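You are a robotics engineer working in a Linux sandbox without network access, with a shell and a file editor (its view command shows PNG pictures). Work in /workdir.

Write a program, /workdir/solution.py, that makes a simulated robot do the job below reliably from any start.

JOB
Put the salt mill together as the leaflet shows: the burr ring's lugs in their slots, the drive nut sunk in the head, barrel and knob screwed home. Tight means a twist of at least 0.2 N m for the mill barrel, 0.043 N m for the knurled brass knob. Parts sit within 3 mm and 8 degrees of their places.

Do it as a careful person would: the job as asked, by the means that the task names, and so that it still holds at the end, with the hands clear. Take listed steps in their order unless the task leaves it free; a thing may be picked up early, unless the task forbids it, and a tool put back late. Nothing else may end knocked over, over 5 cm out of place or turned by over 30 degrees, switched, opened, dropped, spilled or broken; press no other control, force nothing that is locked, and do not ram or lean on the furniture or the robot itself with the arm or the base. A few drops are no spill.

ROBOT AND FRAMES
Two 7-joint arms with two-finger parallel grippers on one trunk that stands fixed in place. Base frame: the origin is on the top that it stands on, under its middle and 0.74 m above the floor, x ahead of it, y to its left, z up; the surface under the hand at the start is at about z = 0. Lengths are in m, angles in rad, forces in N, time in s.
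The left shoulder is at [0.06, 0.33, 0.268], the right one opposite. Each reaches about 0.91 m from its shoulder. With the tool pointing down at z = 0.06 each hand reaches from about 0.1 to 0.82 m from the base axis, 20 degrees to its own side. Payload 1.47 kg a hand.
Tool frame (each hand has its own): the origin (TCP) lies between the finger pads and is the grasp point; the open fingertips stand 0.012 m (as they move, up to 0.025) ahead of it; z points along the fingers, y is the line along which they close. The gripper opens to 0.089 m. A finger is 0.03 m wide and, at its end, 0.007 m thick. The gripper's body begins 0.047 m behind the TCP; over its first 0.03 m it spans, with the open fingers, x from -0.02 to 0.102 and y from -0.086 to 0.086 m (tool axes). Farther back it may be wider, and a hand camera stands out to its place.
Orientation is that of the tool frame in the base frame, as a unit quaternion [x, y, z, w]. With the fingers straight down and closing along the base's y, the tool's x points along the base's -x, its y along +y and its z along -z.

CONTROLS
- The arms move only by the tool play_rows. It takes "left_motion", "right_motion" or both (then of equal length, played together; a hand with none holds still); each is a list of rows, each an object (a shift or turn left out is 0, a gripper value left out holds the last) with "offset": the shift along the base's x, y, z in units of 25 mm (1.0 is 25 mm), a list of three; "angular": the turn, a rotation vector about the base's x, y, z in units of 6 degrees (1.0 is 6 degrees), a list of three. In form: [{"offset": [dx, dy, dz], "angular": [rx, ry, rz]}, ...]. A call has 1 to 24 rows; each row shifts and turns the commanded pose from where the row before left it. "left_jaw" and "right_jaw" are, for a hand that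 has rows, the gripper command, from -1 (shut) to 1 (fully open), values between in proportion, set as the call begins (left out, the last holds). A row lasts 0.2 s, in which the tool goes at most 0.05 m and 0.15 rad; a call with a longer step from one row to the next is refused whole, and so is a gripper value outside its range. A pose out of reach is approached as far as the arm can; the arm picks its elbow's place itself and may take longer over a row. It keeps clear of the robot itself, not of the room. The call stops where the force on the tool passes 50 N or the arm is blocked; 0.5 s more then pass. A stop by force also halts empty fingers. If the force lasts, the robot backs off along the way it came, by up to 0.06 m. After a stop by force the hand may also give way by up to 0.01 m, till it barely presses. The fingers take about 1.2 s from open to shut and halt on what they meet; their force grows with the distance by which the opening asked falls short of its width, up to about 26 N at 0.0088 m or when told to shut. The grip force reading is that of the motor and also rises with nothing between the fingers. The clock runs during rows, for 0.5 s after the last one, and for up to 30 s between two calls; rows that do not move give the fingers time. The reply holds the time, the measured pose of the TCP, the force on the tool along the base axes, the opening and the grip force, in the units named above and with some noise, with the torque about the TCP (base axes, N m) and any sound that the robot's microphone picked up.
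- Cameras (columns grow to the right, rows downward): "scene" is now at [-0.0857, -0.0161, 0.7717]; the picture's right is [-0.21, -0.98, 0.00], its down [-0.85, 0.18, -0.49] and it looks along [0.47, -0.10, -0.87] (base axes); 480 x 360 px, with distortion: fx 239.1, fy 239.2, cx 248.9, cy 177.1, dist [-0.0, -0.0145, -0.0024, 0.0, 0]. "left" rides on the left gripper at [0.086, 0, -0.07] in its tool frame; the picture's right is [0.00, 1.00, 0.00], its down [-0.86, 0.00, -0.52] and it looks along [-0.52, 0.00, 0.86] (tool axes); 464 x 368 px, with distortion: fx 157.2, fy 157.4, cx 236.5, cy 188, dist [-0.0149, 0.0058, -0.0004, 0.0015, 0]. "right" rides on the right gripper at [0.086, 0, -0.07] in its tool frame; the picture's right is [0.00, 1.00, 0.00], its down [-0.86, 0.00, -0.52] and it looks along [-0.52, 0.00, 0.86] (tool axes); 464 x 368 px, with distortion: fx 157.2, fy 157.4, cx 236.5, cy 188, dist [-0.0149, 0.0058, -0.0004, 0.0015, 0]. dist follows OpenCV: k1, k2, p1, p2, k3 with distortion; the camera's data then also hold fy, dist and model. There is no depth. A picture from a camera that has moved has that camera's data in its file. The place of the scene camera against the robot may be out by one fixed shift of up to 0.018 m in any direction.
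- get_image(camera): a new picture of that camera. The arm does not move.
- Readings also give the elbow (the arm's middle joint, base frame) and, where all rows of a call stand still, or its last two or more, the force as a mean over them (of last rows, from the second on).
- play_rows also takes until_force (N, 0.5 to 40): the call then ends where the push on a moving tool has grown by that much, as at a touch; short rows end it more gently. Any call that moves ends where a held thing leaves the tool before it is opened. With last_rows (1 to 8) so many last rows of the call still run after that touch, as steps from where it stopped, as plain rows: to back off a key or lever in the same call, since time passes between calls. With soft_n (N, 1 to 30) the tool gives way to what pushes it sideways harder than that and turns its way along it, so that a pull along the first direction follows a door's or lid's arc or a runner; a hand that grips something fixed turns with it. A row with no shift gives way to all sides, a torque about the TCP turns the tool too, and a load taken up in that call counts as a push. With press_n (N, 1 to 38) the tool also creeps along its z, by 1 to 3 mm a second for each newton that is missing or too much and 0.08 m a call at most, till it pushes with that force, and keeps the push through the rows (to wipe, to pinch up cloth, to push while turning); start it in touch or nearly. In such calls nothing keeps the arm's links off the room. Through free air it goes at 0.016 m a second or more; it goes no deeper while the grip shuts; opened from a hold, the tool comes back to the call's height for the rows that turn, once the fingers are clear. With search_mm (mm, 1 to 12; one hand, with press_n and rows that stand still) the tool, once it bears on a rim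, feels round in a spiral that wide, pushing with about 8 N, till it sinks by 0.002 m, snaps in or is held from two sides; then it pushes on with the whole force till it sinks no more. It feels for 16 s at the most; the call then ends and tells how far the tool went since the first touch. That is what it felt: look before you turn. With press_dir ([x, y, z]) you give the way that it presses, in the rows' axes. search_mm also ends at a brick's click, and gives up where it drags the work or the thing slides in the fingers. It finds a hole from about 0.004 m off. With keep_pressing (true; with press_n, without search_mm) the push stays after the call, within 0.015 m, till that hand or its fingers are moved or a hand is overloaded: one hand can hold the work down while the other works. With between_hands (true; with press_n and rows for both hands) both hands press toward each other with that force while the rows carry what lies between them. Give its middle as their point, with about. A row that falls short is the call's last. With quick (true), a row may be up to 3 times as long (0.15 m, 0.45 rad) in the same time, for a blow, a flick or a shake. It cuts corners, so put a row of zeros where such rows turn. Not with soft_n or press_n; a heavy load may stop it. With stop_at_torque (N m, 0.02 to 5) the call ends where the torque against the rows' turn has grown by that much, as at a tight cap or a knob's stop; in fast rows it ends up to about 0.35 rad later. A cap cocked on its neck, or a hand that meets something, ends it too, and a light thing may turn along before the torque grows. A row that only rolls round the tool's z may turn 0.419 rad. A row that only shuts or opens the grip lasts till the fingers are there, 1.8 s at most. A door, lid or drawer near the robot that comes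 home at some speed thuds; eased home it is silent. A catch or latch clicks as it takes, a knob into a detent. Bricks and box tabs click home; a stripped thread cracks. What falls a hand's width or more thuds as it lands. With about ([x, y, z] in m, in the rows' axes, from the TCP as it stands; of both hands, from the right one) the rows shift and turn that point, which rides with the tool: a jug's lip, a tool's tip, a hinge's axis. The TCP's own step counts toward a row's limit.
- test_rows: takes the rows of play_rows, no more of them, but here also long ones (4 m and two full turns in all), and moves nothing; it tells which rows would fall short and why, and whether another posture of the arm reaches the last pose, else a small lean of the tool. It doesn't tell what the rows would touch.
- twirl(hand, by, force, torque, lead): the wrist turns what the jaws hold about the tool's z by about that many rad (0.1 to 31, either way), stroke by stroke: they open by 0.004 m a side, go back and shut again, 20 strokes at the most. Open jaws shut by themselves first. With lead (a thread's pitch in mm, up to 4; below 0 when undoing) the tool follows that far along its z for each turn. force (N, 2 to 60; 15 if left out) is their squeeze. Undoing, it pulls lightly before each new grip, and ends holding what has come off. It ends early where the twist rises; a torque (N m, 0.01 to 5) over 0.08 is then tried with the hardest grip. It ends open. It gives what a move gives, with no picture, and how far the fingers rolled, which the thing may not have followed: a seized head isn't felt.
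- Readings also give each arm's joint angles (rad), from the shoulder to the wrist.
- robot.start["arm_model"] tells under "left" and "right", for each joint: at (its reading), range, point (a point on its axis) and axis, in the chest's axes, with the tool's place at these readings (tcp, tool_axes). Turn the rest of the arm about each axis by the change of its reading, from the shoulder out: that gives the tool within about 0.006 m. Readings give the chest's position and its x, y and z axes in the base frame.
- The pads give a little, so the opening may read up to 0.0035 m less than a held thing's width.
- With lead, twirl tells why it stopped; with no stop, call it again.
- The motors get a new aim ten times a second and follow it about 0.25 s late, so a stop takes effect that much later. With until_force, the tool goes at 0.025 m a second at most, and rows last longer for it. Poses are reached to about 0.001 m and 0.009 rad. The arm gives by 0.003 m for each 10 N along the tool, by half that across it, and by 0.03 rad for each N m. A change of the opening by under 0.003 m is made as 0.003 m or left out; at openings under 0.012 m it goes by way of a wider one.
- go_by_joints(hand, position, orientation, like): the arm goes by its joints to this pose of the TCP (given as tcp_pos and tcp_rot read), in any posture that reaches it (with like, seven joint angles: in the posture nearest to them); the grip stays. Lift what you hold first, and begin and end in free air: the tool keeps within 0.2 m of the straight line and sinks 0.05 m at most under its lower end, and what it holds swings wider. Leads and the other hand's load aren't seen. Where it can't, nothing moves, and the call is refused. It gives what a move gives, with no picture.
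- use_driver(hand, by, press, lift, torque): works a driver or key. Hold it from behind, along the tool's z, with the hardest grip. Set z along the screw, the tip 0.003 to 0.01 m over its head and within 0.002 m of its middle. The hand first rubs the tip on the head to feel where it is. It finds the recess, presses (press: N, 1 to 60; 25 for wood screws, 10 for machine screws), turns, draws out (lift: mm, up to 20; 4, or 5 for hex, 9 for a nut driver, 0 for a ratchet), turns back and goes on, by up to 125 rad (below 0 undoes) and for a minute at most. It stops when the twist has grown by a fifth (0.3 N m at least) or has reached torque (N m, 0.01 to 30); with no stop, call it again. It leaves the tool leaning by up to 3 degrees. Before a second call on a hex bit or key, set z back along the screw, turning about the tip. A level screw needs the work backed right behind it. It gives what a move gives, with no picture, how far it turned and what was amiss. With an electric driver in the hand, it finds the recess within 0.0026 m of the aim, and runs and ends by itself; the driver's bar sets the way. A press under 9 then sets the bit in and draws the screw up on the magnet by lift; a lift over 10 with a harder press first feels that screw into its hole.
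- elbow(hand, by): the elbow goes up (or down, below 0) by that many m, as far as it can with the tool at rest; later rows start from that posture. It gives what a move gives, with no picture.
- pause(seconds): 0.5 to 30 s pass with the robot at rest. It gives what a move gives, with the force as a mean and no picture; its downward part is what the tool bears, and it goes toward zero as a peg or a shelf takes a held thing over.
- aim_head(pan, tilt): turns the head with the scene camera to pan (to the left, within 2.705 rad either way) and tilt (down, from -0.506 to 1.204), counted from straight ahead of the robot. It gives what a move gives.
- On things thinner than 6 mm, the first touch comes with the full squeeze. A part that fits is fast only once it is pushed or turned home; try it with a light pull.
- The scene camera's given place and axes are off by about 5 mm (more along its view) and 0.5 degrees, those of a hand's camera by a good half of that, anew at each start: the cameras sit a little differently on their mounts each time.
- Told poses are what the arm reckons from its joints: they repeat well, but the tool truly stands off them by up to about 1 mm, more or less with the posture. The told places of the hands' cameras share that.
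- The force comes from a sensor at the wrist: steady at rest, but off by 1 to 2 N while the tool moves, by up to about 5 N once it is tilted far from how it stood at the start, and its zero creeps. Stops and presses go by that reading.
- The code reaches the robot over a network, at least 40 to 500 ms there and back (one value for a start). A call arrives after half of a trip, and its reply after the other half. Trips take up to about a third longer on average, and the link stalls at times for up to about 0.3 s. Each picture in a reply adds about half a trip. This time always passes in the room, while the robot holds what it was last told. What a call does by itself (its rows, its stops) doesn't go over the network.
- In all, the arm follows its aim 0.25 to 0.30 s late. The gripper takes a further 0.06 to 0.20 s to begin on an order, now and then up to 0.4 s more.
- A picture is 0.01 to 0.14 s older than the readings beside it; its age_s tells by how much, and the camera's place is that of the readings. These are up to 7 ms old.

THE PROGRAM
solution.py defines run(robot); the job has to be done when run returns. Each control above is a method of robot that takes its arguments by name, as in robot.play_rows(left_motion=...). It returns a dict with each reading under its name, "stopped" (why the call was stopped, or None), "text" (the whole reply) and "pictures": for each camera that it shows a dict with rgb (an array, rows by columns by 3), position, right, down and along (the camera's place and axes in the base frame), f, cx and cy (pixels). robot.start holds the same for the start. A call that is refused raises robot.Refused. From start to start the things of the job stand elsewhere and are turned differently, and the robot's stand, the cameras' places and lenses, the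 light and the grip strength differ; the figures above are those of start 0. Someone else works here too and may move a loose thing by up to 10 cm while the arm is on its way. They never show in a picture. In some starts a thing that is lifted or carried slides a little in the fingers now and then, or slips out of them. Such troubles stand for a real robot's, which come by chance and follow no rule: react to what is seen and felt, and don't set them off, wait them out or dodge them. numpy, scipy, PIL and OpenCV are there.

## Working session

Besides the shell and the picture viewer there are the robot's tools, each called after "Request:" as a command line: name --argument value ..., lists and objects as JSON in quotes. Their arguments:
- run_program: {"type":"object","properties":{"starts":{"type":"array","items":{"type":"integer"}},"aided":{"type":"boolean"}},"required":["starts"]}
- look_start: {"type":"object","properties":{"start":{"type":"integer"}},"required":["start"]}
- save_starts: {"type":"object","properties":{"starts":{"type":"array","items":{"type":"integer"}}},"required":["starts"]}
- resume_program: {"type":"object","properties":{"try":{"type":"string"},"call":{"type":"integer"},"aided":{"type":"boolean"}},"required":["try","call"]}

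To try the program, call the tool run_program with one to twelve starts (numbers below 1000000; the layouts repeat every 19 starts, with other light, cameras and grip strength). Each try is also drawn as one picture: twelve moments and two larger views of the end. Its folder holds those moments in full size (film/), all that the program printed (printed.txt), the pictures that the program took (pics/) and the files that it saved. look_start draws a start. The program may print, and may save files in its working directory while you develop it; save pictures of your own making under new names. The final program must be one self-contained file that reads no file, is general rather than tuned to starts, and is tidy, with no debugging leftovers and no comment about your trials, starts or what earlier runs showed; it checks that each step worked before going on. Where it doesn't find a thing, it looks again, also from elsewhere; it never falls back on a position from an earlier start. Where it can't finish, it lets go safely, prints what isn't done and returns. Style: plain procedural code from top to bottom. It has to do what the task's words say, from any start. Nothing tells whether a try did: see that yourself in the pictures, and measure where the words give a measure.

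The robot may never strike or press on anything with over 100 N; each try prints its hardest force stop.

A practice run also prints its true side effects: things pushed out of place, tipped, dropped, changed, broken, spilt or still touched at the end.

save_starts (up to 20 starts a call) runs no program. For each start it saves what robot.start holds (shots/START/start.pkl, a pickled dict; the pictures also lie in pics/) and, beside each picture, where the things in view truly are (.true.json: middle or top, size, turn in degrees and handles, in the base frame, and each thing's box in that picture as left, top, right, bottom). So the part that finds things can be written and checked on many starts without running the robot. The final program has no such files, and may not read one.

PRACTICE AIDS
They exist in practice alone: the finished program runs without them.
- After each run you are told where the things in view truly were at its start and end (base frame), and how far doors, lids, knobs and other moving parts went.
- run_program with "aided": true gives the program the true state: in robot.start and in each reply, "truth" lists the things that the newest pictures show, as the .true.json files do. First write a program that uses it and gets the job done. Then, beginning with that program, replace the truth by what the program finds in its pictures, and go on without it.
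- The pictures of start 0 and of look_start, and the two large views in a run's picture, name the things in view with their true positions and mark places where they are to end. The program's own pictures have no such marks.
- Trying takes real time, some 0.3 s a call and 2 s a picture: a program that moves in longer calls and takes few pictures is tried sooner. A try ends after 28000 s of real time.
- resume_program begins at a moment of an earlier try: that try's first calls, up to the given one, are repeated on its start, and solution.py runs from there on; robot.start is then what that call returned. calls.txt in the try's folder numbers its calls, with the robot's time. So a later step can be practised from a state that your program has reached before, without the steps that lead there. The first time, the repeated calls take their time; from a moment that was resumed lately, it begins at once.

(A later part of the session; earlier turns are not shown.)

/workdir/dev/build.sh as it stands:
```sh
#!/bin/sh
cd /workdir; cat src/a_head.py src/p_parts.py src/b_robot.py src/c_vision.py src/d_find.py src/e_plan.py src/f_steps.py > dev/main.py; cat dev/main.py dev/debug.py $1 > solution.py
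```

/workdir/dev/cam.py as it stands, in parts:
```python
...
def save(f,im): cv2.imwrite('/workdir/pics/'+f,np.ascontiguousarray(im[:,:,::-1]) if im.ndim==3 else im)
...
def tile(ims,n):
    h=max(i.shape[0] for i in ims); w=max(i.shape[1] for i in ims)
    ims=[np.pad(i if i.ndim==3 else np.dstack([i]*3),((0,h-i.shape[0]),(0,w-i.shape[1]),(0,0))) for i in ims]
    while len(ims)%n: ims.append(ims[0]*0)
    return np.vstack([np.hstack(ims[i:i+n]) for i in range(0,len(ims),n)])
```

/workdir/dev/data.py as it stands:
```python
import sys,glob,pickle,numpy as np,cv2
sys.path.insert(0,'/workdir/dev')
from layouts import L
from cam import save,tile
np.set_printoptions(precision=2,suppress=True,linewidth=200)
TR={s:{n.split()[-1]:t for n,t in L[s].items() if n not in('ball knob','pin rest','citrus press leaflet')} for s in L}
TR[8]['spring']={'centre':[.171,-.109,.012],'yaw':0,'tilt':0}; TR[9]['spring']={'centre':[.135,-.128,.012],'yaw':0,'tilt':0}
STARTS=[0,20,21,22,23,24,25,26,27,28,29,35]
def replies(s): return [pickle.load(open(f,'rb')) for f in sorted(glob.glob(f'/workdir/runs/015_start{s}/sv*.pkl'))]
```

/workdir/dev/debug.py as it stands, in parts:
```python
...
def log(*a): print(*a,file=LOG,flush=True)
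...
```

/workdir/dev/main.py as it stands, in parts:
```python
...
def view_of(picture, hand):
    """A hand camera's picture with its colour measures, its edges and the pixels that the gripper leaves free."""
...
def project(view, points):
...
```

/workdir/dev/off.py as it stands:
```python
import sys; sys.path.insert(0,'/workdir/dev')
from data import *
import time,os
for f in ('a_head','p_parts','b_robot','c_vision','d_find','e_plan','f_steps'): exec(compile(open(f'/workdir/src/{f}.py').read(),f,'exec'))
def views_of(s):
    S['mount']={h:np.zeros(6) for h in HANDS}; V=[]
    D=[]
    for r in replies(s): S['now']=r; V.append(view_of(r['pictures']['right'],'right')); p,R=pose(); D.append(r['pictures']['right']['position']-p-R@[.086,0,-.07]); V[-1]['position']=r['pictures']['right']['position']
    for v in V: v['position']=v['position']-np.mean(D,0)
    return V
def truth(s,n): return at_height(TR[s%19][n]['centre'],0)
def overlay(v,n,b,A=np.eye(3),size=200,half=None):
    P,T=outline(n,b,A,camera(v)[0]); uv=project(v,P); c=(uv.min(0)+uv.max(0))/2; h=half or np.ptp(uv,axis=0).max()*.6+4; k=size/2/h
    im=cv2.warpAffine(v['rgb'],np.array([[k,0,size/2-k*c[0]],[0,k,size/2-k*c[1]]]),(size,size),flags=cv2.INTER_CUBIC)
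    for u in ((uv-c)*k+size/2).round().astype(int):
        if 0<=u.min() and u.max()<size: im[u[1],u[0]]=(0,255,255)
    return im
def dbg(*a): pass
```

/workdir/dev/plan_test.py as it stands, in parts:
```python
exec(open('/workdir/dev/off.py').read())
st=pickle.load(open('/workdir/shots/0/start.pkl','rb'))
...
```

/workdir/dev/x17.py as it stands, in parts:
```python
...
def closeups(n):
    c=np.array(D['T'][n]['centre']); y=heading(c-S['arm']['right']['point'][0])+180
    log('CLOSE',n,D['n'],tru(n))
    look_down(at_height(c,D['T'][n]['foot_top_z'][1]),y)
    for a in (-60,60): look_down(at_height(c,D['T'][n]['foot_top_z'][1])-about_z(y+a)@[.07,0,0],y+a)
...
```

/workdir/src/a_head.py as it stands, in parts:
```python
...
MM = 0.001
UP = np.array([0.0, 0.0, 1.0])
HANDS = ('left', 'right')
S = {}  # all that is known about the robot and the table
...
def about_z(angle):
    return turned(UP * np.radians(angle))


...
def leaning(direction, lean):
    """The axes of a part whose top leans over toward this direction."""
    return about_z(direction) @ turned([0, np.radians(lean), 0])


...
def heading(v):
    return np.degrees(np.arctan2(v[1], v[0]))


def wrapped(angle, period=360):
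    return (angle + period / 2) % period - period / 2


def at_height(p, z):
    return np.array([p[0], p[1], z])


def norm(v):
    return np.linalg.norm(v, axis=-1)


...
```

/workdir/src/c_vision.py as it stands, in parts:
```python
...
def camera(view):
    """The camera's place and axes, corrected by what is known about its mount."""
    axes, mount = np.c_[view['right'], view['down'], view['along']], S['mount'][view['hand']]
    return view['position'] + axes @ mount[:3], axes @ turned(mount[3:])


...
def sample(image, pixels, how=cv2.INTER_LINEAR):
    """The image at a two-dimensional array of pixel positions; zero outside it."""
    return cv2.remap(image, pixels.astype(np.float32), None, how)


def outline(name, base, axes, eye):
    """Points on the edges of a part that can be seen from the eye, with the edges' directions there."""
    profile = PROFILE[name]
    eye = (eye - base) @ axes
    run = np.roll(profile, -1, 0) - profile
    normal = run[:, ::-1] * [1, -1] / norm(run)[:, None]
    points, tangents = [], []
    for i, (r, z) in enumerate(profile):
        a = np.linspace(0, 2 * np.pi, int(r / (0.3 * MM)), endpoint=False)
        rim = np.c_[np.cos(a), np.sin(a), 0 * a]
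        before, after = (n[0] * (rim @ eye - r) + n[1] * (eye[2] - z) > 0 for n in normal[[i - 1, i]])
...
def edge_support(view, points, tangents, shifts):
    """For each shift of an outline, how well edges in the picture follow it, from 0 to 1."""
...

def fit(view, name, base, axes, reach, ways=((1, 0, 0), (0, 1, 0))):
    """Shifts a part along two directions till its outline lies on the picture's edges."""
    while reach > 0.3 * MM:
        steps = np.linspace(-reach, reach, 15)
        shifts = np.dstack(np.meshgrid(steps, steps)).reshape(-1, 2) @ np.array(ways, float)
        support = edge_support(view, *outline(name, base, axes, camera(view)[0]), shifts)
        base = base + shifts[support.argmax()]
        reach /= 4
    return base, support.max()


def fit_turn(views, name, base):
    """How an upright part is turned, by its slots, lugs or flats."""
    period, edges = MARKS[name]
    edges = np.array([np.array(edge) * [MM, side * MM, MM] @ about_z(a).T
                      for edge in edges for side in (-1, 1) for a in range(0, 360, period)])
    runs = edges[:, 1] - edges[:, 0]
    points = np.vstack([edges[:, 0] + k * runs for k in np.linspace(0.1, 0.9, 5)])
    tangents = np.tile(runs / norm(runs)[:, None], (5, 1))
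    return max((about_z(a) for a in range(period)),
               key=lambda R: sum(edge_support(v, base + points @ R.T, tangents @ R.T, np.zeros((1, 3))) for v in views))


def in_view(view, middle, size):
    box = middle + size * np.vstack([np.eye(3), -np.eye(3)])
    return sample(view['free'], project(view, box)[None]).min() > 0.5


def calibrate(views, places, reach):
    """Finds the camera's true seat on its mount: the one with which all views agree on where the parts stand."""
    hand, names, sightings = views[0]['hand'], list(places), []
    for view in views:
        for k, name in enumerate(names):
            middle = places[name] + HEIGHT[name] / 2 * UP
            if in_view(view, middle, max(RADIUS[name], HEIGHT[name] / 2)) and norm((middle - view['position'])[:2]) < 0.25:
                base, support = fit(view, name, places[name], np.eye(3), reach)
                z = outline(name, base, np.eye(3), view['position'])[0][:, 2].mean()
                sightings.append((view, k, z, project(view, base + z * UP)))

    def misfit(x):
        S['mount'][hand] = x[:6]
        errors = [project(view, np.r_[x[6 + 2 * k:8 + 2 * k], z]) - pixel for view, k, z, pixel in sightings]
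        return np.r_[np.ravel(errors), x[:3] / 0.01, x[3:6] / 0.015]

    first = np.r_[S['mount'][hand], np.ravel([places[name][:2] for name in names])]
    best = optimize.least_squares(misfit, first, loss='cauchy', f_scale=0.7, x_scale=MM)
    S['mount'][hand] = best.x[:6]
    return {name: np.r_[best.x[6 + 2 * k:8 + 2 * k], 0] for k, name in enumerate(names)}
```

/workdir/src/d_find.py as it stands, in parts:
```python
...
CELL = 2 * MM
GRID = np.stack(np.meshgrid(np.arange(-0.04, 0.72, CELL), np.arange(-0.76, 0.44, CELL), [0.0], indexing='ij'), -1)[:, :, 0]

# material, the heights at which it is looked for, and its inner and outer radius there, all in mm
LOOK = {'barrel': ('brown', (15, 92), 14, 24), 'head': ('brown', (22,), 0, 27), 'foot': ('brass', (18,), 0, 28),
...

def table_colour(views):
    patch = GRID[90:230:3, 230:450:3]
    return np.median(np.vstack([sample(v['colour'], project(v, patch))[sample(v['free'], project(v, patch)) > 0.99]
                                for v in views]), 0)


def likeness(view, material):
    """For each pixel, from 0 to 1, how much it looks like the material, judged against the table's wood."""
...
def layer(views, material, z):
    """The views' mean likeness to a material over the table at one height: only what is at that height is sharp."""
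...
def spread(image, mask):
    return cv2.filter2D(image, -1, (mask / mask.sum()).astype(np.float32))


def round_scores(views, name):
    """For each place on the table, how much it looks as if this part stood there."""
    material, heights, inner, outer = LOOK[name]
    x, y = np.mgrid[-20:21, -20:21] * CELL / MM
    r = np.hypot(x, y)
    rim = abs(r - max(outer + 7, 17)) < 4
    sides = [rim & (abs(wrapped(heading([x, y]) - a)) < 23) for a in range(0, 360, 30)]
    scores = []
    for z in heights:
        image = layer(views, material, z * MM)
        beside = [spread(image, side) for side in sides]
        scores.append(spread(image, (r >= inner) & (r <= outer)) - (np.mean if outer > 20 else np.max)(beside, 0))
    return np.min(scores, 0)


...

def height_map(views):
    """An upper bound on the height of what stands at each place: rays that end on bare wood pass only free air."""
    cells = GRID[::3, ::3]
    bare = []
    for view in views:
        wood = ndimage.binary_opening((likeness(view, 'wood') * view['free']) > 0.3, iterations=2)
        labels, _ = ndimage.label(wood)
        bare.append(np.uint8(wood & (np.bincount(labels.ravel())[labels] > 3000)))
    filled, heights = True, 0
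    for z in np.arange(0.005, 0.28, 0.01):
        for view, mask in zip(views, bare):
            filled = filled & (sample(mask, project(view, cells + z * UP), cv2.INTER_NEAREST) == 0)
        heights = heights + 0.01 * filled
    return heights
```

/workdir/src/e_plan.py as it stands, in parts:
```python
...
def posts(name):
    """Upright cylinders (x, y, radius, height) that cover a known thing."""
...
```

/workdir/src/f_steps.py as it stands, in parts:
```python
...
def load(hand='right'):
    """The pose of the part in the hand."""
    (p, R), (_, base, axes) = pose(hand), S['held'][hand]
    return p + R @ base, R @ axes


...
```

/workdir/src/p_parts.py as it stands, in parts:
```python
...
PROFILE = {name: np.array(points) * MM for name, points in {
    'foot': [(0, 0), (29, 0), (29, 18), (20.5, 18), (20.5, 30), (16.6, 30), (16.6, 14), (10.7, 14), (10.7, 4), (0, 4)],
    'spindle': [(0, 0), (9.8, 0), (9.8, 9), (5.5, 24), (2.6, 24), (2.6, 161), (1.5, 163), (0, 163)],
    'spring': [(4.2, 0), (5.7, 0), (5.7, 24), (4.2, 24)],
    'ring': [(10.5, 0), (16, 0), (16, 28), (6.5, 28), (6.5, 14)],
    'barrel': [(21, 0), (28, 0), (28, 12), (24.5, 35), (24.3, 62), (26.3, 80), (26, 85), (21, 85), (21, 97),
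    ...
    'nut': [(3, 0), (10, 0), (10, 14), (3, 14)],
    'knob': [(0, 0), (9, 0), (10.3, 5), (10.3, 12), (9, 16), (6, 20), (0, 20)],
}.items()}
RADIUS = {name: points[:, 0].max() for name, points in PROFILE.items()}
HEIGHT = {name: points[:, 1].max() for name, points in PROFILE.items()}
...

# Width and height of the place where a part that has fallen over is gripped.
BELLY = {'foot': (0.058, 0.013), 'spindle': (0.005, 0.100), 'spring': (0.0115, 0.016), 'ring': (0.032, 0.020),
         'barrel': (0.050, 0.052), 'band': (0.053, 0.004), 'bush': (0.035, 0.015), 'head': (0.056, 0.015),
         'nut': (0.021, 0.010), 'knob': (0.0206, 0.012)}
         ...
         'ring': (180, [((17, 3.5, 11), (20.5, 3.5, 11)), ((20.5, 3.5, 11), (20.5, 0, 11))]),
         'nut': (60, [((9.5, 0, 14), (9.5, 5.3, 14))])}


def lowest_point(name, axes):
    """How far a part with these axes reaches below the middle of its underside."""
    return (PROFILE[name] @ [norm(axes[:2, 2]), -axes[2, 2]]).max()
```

```bash
cd /workdir && grep -E 'off\(|HELD' runs/017_start31/log.txt | sed -E 's/\[.*\] (y[-0-9]+ t[-0-9]+)/\1/; s/q3.*up/up/' | cut -c1-130
```

```text
HELD barrel [-0.95 -0.04  0.35] 0.47
  58 t92 r drop/take/move_by y-120 t20 F -0.2 -0.4 -0.4 Mz -0.01 w15.6 up20.3 off(10 3 37 -0) stopped in row 5 (right hand): the h
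HELD head [0.07 0.68 0.  ] 0.40
  80 t121 r drop/take/move_by y135 t-0 F 0.1 0.1 0.1 Mz 0.0 w57.6 up-71.1 off(1 -0 0 0)
  82 t122 r drop/approach/travel y135 t-0 F 0.3 -0.1 -0.2 Mz 0.0 w57.6 up33.6 off(0 -0 0 0)
  83 t126 r approach/travel/swing y-135 t8 F -0.2 -0.4 -0.4 Mz 0.0 w57.6 up42.4 off(0 -1 -0 0)
  84 t127 r drop/approach/travel y-135 t8 F -0.2 -0.4 -0.5 Mz -0.01 w57.6 up42.5 off(0 -1 -0 0)
HELD foot [1.14 0.81 0.01] 0.40
  129 t175 r drop/take/move_by y-112 t-0 F -0.1 -0.1 -3.0 Mz -0.01 w56.0 up40.6 off(0 0 -0 -0)
  132 t178 r drop/approach/travel y-135 t8 F -0.1 0.0 -2.9 Mz -0.01 w56.0 up153.8 off(1 -0 -0 -0)
HELD ring [ 1.18  1.   -0.01] 0.36
  175 t221 r drop/take/move_by y-106 t0 F -0.1 -0.2 -0.7 Mz -0.02 w33.6 up26.1 off(0 1 0 -0)
  178 t224 r drop/approach/travel y-120 t8 F -0.1 -0.2 -0.8 Mz -0.01 w33.6 up139.2 off(1 0 -0 0)
HELD bush [-0.66  0.82  0.  ] 0.31
  223 t274 r drop/take/move_by y-165 t0 F 0.0 -0.3 -0.2 Mz -0.02 w36.0 up-66.5 off(0 1 0 0)
  226 t277 r drop/approach/travel y-120 t8 F 0.1 -0.3 -0.4 Mz -0.02 w36.0 up45.1 off(-0 0 0 0)
HELD knob [-0.39  0.23  0.  ] 0.39
  271 t325 r drop/take/move_by y-165 t0 F 0.0 -0.1 -0.3 Mz -0.02 w20.8 up-116.2 off(0 -0 40 -0)
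  274 t328 r drop/approach/travel y-120 t8 F -0.2 -0.1 -0.5 Mz -0.01 w20.4 up-4.3 off(-110 139 169 -8) SLID
HELD band [ 0.68  0.53 -0.  ] 0.46
  344 t406 r drop/take/move_by y-135 t-0 F 0.6 0.3 0.0 Mz -0.02 w24.4 up-67.3 off(-1 -0 36 -0) stopped in row 5 (right hand): the 
```

```bash
cd /workdir && cat >> dev/off.py <<'E'
def lv(f):
    r=pickle.load(open(f,'rb')); S['now']=r; S.update({k:v for k,v in r['S'].items() if v is not None}); h=list(r['pictures'])[0]; v=view_of(r['pictures'][h],h); v['T']=r['T']; return v
def crop(v,c,size=150,r=.04):
    u=project(v,np.array(c)); h=r*157/norm(c-v['position'])*1.15; k=size/2/h
    return cv2.warpAffine(v['rgb'],np.array([[k,0,size/2-k*u[0]],[0,k,size/2-k*u[1]]]),(size,size),flags=cv2.INTER_CUBIC)
def cases(runs):
    for d in runs:
        fs=sorted(glob.glob(d+'/*closeups.pkl'))
        for l in open(d+'/log.txt'):
            if l.startswith('CLOSE'):
                _,n,k=l.split()[:3]; g=[f for f in fs if 0<int(f.split('/')[-1][:4])-int(k)<25][:3]
                if len(g)==3: yield d,n,g
E
cat > dev/t2.py <<'E'
exec(open('/workdir/dev/off.py').read())
ims=[]
for d,n,g in cases(sorted(glob.glob('/workdir/runs/017_*'))):
    V=[lv(f) for f in g]; t=V[-1]['T'][n]
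    if t['tilt']<20: continue
    for v in V:
        im=crop(v,np.array(t['centre']),130,np.hypot(RADIUS[n],HEIGHT[n]/2)+.004); cv2.putText(im,'%s %d %d'%(n,t['tilt'],t['yaw']),(2,12),0,.4,(0,255,255),1); ims.append(im)
save('v.png',tile(ims,9))
E
python3 dev/t2.py
```

```text
(no output)
```

View /workdir/pics/v.png

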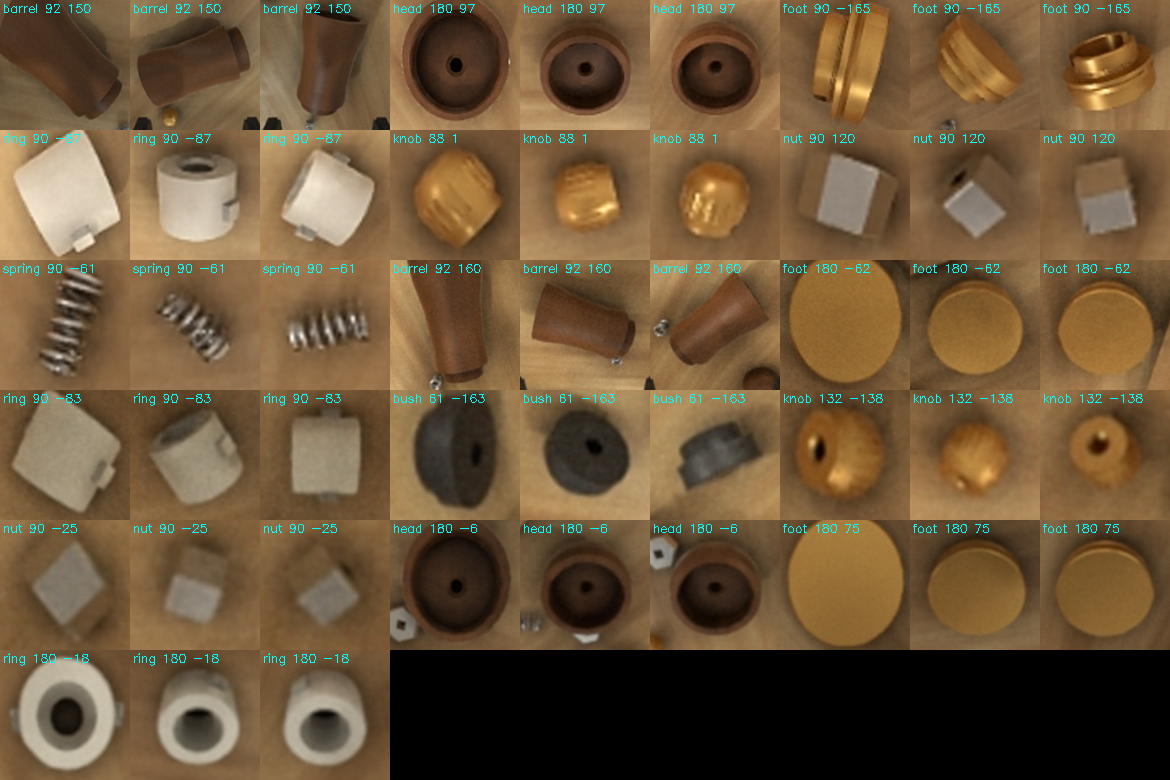

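```bash
cd /workdir && cp -r src /tmp/src_v1 && python3 - <<'E'
p='src/p_parts.py'; s=open(p).read()
s=s.replace("'knob': [(0, 0), (9, 0), (10.3, 5), (10.3, 12), (9, 16), (6, 20), (0, 20)],","'knob': [(2.3, 0), (7.5, 0), (10.3, 5), (10.3, 12), (9, 16), (5, 20), (0, 20), (0, 11), (2.3, 11)],")
s=s.replace('''# Width and height of the place''','''# The leans at which each part can rest on the table.
LEANS = {'foot': (0, 90, 125, 180), 'spindle': (90, 93), 'spring': (0, 90), 'ring': (0, 90, 180), 'barrel': (0, 92, 180),
         'band': (0, 90), 'bush': (0, 61, 90, 180), 'head': (0, 84, 116, 180), 'nut': (0, 90), 'knob': (0, 88, 132, 180)}
REST_HEIGHT = 0.027  # of the spindle's axis when it lies level on its rest

# Width and height of the place''')
s=s.replace("'ring': (0.032, 0.020),\n","'ring': (0.032, 0.026),\n").replace("'spring': (0.0115, 0.016)","'spring': (0.0115, 0.020)")
open(p,'w').write(s)

p='src/c_vision.py'; s=open(p).read()
s=s.replace('''def outline(name, base, axes, eye):
    """Points on the edges of a part that can be seen from the eye, with the edges' directions there."""
''','''def straight_edges(edges, base, axes):
    """Points on straight edges and on their mirror images, with the edges' directions there."""
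    edges = np.vstack([edges, np.multiply(edges, [1, -1, 1])]) * MM @ axes.T
    runs = edges[:, 1] - edges[:, 0]
    points = np.vstack([edges[:, 0] + k * runs for k in np.linspace(0.1, 0.9, 5)])
    return base + points, np.tile(runs / norm(runs)[:, None], (5, 1))


def outline(name, base, axes, eye):
    """Points on the edges of a part that can be seen from the eye, with the edges' directions there."""
    if name == 'nut' and abs(axes[2, 2]) < 0.3:
        return straight_edges(NUT_FLAT, base, axes)
''')
s=s.replace('''def fit(view, name, base, axes, reach, ways=((1, 0, 0), (0, 1, 0))):
    """Shifts a part along two directions till its outline lies on the picture's edges."""
    while reach > 0.3 * MM:
        steps = np.linspace(-reach, reach, 15)
        shifts = np.dstack(np.meshgrid(steps, steps)).reshape(-1, 2) @ np.array(ways, float)
        support = edge_support(view, *outline(name, base, axes, camera(view)[0]), shifts)
        base = base + shifts[support.argmax()]
        reach /= 4
    return base, support.max()
''','''def lattice(reach, count, ways=LEVEL):
    steps = np.linspace(-reach, reach, count)
    return np.dstack(np.meshgrid(steps, steps)).reshape(-1, 2) @ np.array(ways)


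def fit(views, name, base, axes, reach, ways=LEVEL):
    """Shifts a part along two directions till its outline lies on the pictures' edges; also tells how well it does."""
    for shifts in lattice(reach, 2 * round(reach / MM) + 1, ways), lattice(0.6 * MM, 5, ways):
        support = np.mean([edge_support(view, *outline(name, base, axes, camera(view)[0]), shifts) for view in views], 0)
        base = base + shifts[support.argmax()]
    return base, support.max()
''')
a=s.index("    edges = np.array([np.array(edge) * [MM"); b=s.index("def in_view")
s=s[:a]+'''    edges = np.vstack([edges @ about_z(a).T for a in range(0, 360, period)])
    return max((about_z(a) for a in range(period)),
               key=lambda R: sum(edge_support(view, *straight_edges(edges, base, R), np.zeros((1, 3))) for view in views))


'''+s[b:]
s=s.replace("fit(view, name, places[name]","fit([view], name, places[name]")
open(p,'w').write(s)

p='src/a_head.py'; s=open(p).read()
s=s.replace("HANDS = (","LEVEL = np.eye(3)[:2]\nHANDS = (")
open(p,'w').write(s)
p='src/p_parts.py'; s=open(p).read()
s=s.replace("""(9.5, 5.3, 14))])}
""","""(9.5, 5.3, 14))])}
NUT_FLAT = [((-9.5, 0, 0), (-9.5, 5.5, 0)), ((-9.5, 5.5, 0), (-9.5, 5.5, 7)), ((-9.5, 5.5, 7), (-9.5, 5.5, 14)),
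            ((-9.5, 5.5, 14), (-9.5, 0, 14))]  # all that shows of a nut on its side; the other faces mirror the table
""")
open(p,'w').write(s)

p='src/d_find.py'; s=open(p).read()
a=s.index("# material, the heights"); b=s.index("def table_colour")
s=s[:a]+'''# Each part's material, the height at which it is looked for, and its inner and outer radius there, all in mm.
LOOK = {'barrel': ('brown', 35, 0, 24), 'head': ('brown', 22, 0, 27), 'foot': ('brass', 18, 0, 28),
        'band': ('brass', 6, 22, 26), 'ring': ('white', 26, 7, 16), 'bush': ('dark', 16, 0, 17),
        'knob': ('brass', 13, 0, 9.5), 'spindle': ('white', 21, 0, 9), 'nut': ('steel', 15, 0, 9),
        'spring': ('steel', 9, 0, 5.5)}


'''+s[b:]
a=s.index("    material, heights, inner, outer"); b=s.index("def height_map")
s=s[:a]+'''    material, height, inner, outer = LOOK[name]
    x, y = np.mgrid[-20:21, -20:21] * CELL / MM
    r = np.hypot(x, y)
    rim = abs(r - max(outer + 7, 17)) < 4
    image = layer(views, material, height * MM)
    beside = [spread(image, rim & (abs(wrapped(heading([x, y]) - a)) < 23)) for a in range(0, 360, 30)]
    return spread(image, (r >= inner) & (r <= outer)) - (np.mean if outer > 20 else np.max)(beside, 0)


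def resting(name, spot, direction, lean):
    """The pose of a part that rests with its thick part over a spot."""
    axes = leaning(direction, lean)
    height = REST_HEIGHT if (name, lean) == ('spindle', 90) else lowest_point(name, axes)
    return at_height(spot - axes[:, 2] * (0.011 if name == 'spindle' else HEIGHT[name] / 2), height), axes


def rough_poses(views, name, spot, lean):
    """The spots and directions at which a part with this lean best fills its colour in all views."""
    count = 1 if lean % 180 == 0 else max(round(HEIGHT[name] / MM), 24)
    profile = PROFILE[name]
    skin = [(r, 0, z) for a, b in zip(profile, profile[1:]) if b[1] > a[1] for r, z in np.linspace(a, b, int(norm(b - a) / 0.012) + 2)]
    skin = np.vstack([skin @ about_z(a) for a in range(0, 360, 45)]) * [0.9, 0.9, 1]
    shifts = lattice(0.024 if name == 'barrel' else max(RADIUS[name] / 3, 0.006), 7)
    images = [likeness(view, 'steel' if name == 'spindle' else LOOK[name][0]) for view in views]
    poses = [resting(name, spot, 360 * k / count, lean) for k in range(count)]
    filled = np.array([sum(sample(image, project(view, base + skin @ axes.T + shifts[:, None])).mean(1)
                           for image, view in zip(images, views)) for base, axes in poses])
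    best = filled.max(1)
    peaks = np.flatnonzero(best == ndimage.maximum_filter1d(best, count // 8 + 1 if count > 24 else 1, mode='wrap'))
    return [(spot + shifts[filled[k].argmax()], 360 * k / count) for k in peaks if best[k] > 0.7 * best.max()]


def best_pose(views, name, spot, leans):
    """Of all the ways in which a part can rest near a spot, the one that the views' edges bear out best."""
    def tried(spot, direction, lean, reach):
        base, axes = resting(name, spot, direction, lean)
        found, support = fit(views, name, base, axes, reach)
        return support * (1 if lean else UPRIGHT_ODDS), direction, lean, tuple(spot + found - base)

    results = sorted(tried(*rough, lean, max(RADIUS[name] / 4, 0.003)) for lean in leans for rough in rough_poses(views, name, spot, lean))
    for step in np.array([1, 0.5, 0.25]) * min(0.3 / HEIGHT[name], 8):
        results += [tried(np.array(spot), direction + change, lean, 0.002)
                    for _, direction, lean, spot in results[-4:] if lean % 180 for change in (-step, step)]
        results.sort()
    dbg('poses', name, results)
    support, direction, lean, spot = results[-1]
    return support, resting(name, np.array(spot), direction, lean)


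UPRIGHT_ODDS = 1.0


def recognise(views, name, count, leans):
    """The pose in which some of these views show a part, away from the other known things, or None."""
    scores = round_scores(views, name)
    for x, y, radius, _ in (post for other in S['at'] if other not in (name, 'rest') for post in posts(other)):
        scores[norm(GRID[..., :2] - [x, y]) < radius + 3 * MM] = 0
    best, found = 0.2, None
    for _ in range(4):
        spot, score = GRID.reshape(-1, 3)[scores.argmax()], scores.max()
        if score < 0.2 or best > 0.4:
            break
        scores[norm(GRID - spot) < max(0.02, 1.5 * RADIUS[name])] = 0
        near = sorted((v for v in views if in_view(v, spot + 0.02 * UP, 0.015)), key=lambda v: norm(v['position'] - spot))
        if near:
            support, placed = best_pose(near[:count], name, spot, leans)
            dbg('cand', name, spot, score, support)
            if support * score ** 0.3 > best:
                best, found = support * score ** 0.3, placed
    return found


'''+s[b:]
open(p,'w').write(s)
E
cat > dev/t3.py <<'E'
exec(open('/workdir/dev/off.py').read())
ims=[]
def dbg(k,*a):
    if k=='poses':
        out=[]
        for s,d,l,p in a[1][::-1]:
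            if not any(l==m and abs(wrapped(d-e))<35 for _,e,m in out): out.append((s,d,l))
        print('  ',' | '.join('%d/%.0f %.2f'%(l,d,s) for s,d,l in out[:4]),end=' ')
for d,n,g in cases(sorted(glob.glob('/workdir/runs/017_*'))):
    V=[lv(f) for f in g]; t=V[-1]['T'][n]
    if t['foot_top_z'][0]>.01 or (n,d[-2:])==('knob','31'): continue
    print(d[-2:],n,t['tilt'],end=''); t0=time.time()
    s,(b,A)=best_pose(V,n,at_height(t['centre'],0)+[.003,-.002,0],LEANS[n]); print('err %.1f'%(norm(b+A[:,2]*HEIGHT[n]/2-t['centre'])*1000),'%.1fs'%(time.time()-t0))
    if t['tilt']>20: ims+=[overlay(v,n,b,A,130) for v in V]
save('v.png',tile(ims,9))
E
python3 dev/t3.py
```

```text
23 barrel 92   92/241 0.42 | 92/62 0.22 | 0/0 0.07 | 180/0 0.06 err 0.9 0.8s
24 head 180   180/0 0.42 | 84/33 0.33 | 84/327 0.31 | 84/88 0.30 err 0.5 1.0s
24 foot 90   90/104 0.49 | 90/284 0.35 | 125/108 0.27 | 125/284 0.25 err 0.5 0.9s
24 ring 90   90/182 0.56 | 90/2 0.55 | 90/278 0.37 | 90/98 0.37 err 1.1 0.4s
24 knob 88   88/88 0.50 | 0/0 0.46 | 88/270 0.45 | 88/0 0.45 err 0.6 1.0s
24 nut 90   90/29 0.59 | 90/209 0.59 | 90/300 0.35 | 90/120 0.35 err 0.4 0.2s
24 spring 90   90/218 0.25 | 90/38 0.25 | 0/0 0.18 | 90/180 0.17 err 1.7 0.3s
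27 foot 0   0/0 0.42 | 180/0 0.31 | 125/314 0.27 | 125/240 0.25 err 1.6 1.0s
28 barrel 92   92/253 0.42 | 92/75 0.26 | 0/0 0.09 | 180/0 0.09 err 0.8 0.9s
28 head 0   0/0 0.33 | 180/0 0.17 | 116/122 0.17 | 84/50 0.15 err 0.8 0.9s
28 foot 180   180/0 0.55 | 125/162 0.26 | 125/264 0.25 | 125/200 0.24 err 0.6 1.2s
28 ring 90   90/187 0.52 | 90/7 0.52 | 90/95 0.36 | 90/275 0.35 err 1.0 0.5s
28 bush 61   61/339 0.48 | 0/0 0.35 | 61/15 0.32 | 61/60 0.28 err 0.9 1.2s
28 knob 132   132/326 0.43 | 88/330 0.41 | 88/150 0.40 | 132/150 0.39 err 0.8 0.9s
28 nut 90   90/65 0.51 | 90/245 0.51 | 90/330 0.30 | 90/150 0.30 err 0.9 0.2s
28 band 0   0/0 0.50 | 90/171 0.15 | 90/351 0.15 | 90/240 0.14 err 0.8 1.2s
31 head 180   180/0 0.38 | 84/2 0.28 | 84/39 0.26 | 84/282 0.23 err 1.0 0.9s
31 foot 180   180/0 0.50 | 125/186 0.23 | 125/304 0.21 | 125/144 0.21 err 1.1 1.0s
31 ring 180   180/0 0.64 | 0/0 0.57 | 90/122 0.36 | 90/304 0.34 err 1.0 0.2s
```

View /workdir/pics/v.png

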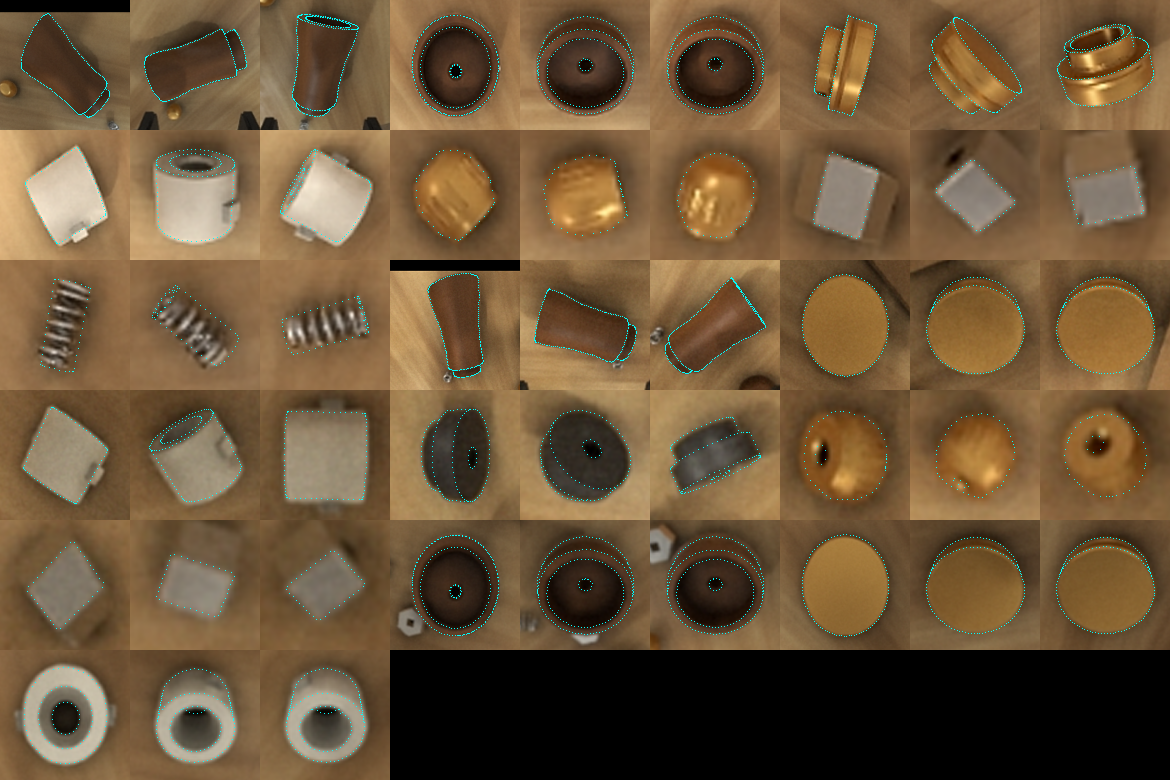

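```bash
cd /workdir && cat > dev/t2.py <<'E'
exec(open('/workdir/dev/off.py').read())
ims=[]
for d,n,g in cases(sorted(glob.glob('/workdir/runs/017_*'))):
    if n!='ring' or d[-2:]=='31': continue
    V=[lv(f) for f in g]; t=V[-1]['T'][n]
    s,(b,A)=best_pose(V,n,at_height(t['centre'],0),[90])
    ims+=[overlay(v,n,b,A,260,half=24) for v in V]
save('v.png',tile(ims,3))
E
python3 dev/t2.py
```

```text
(no output)
```

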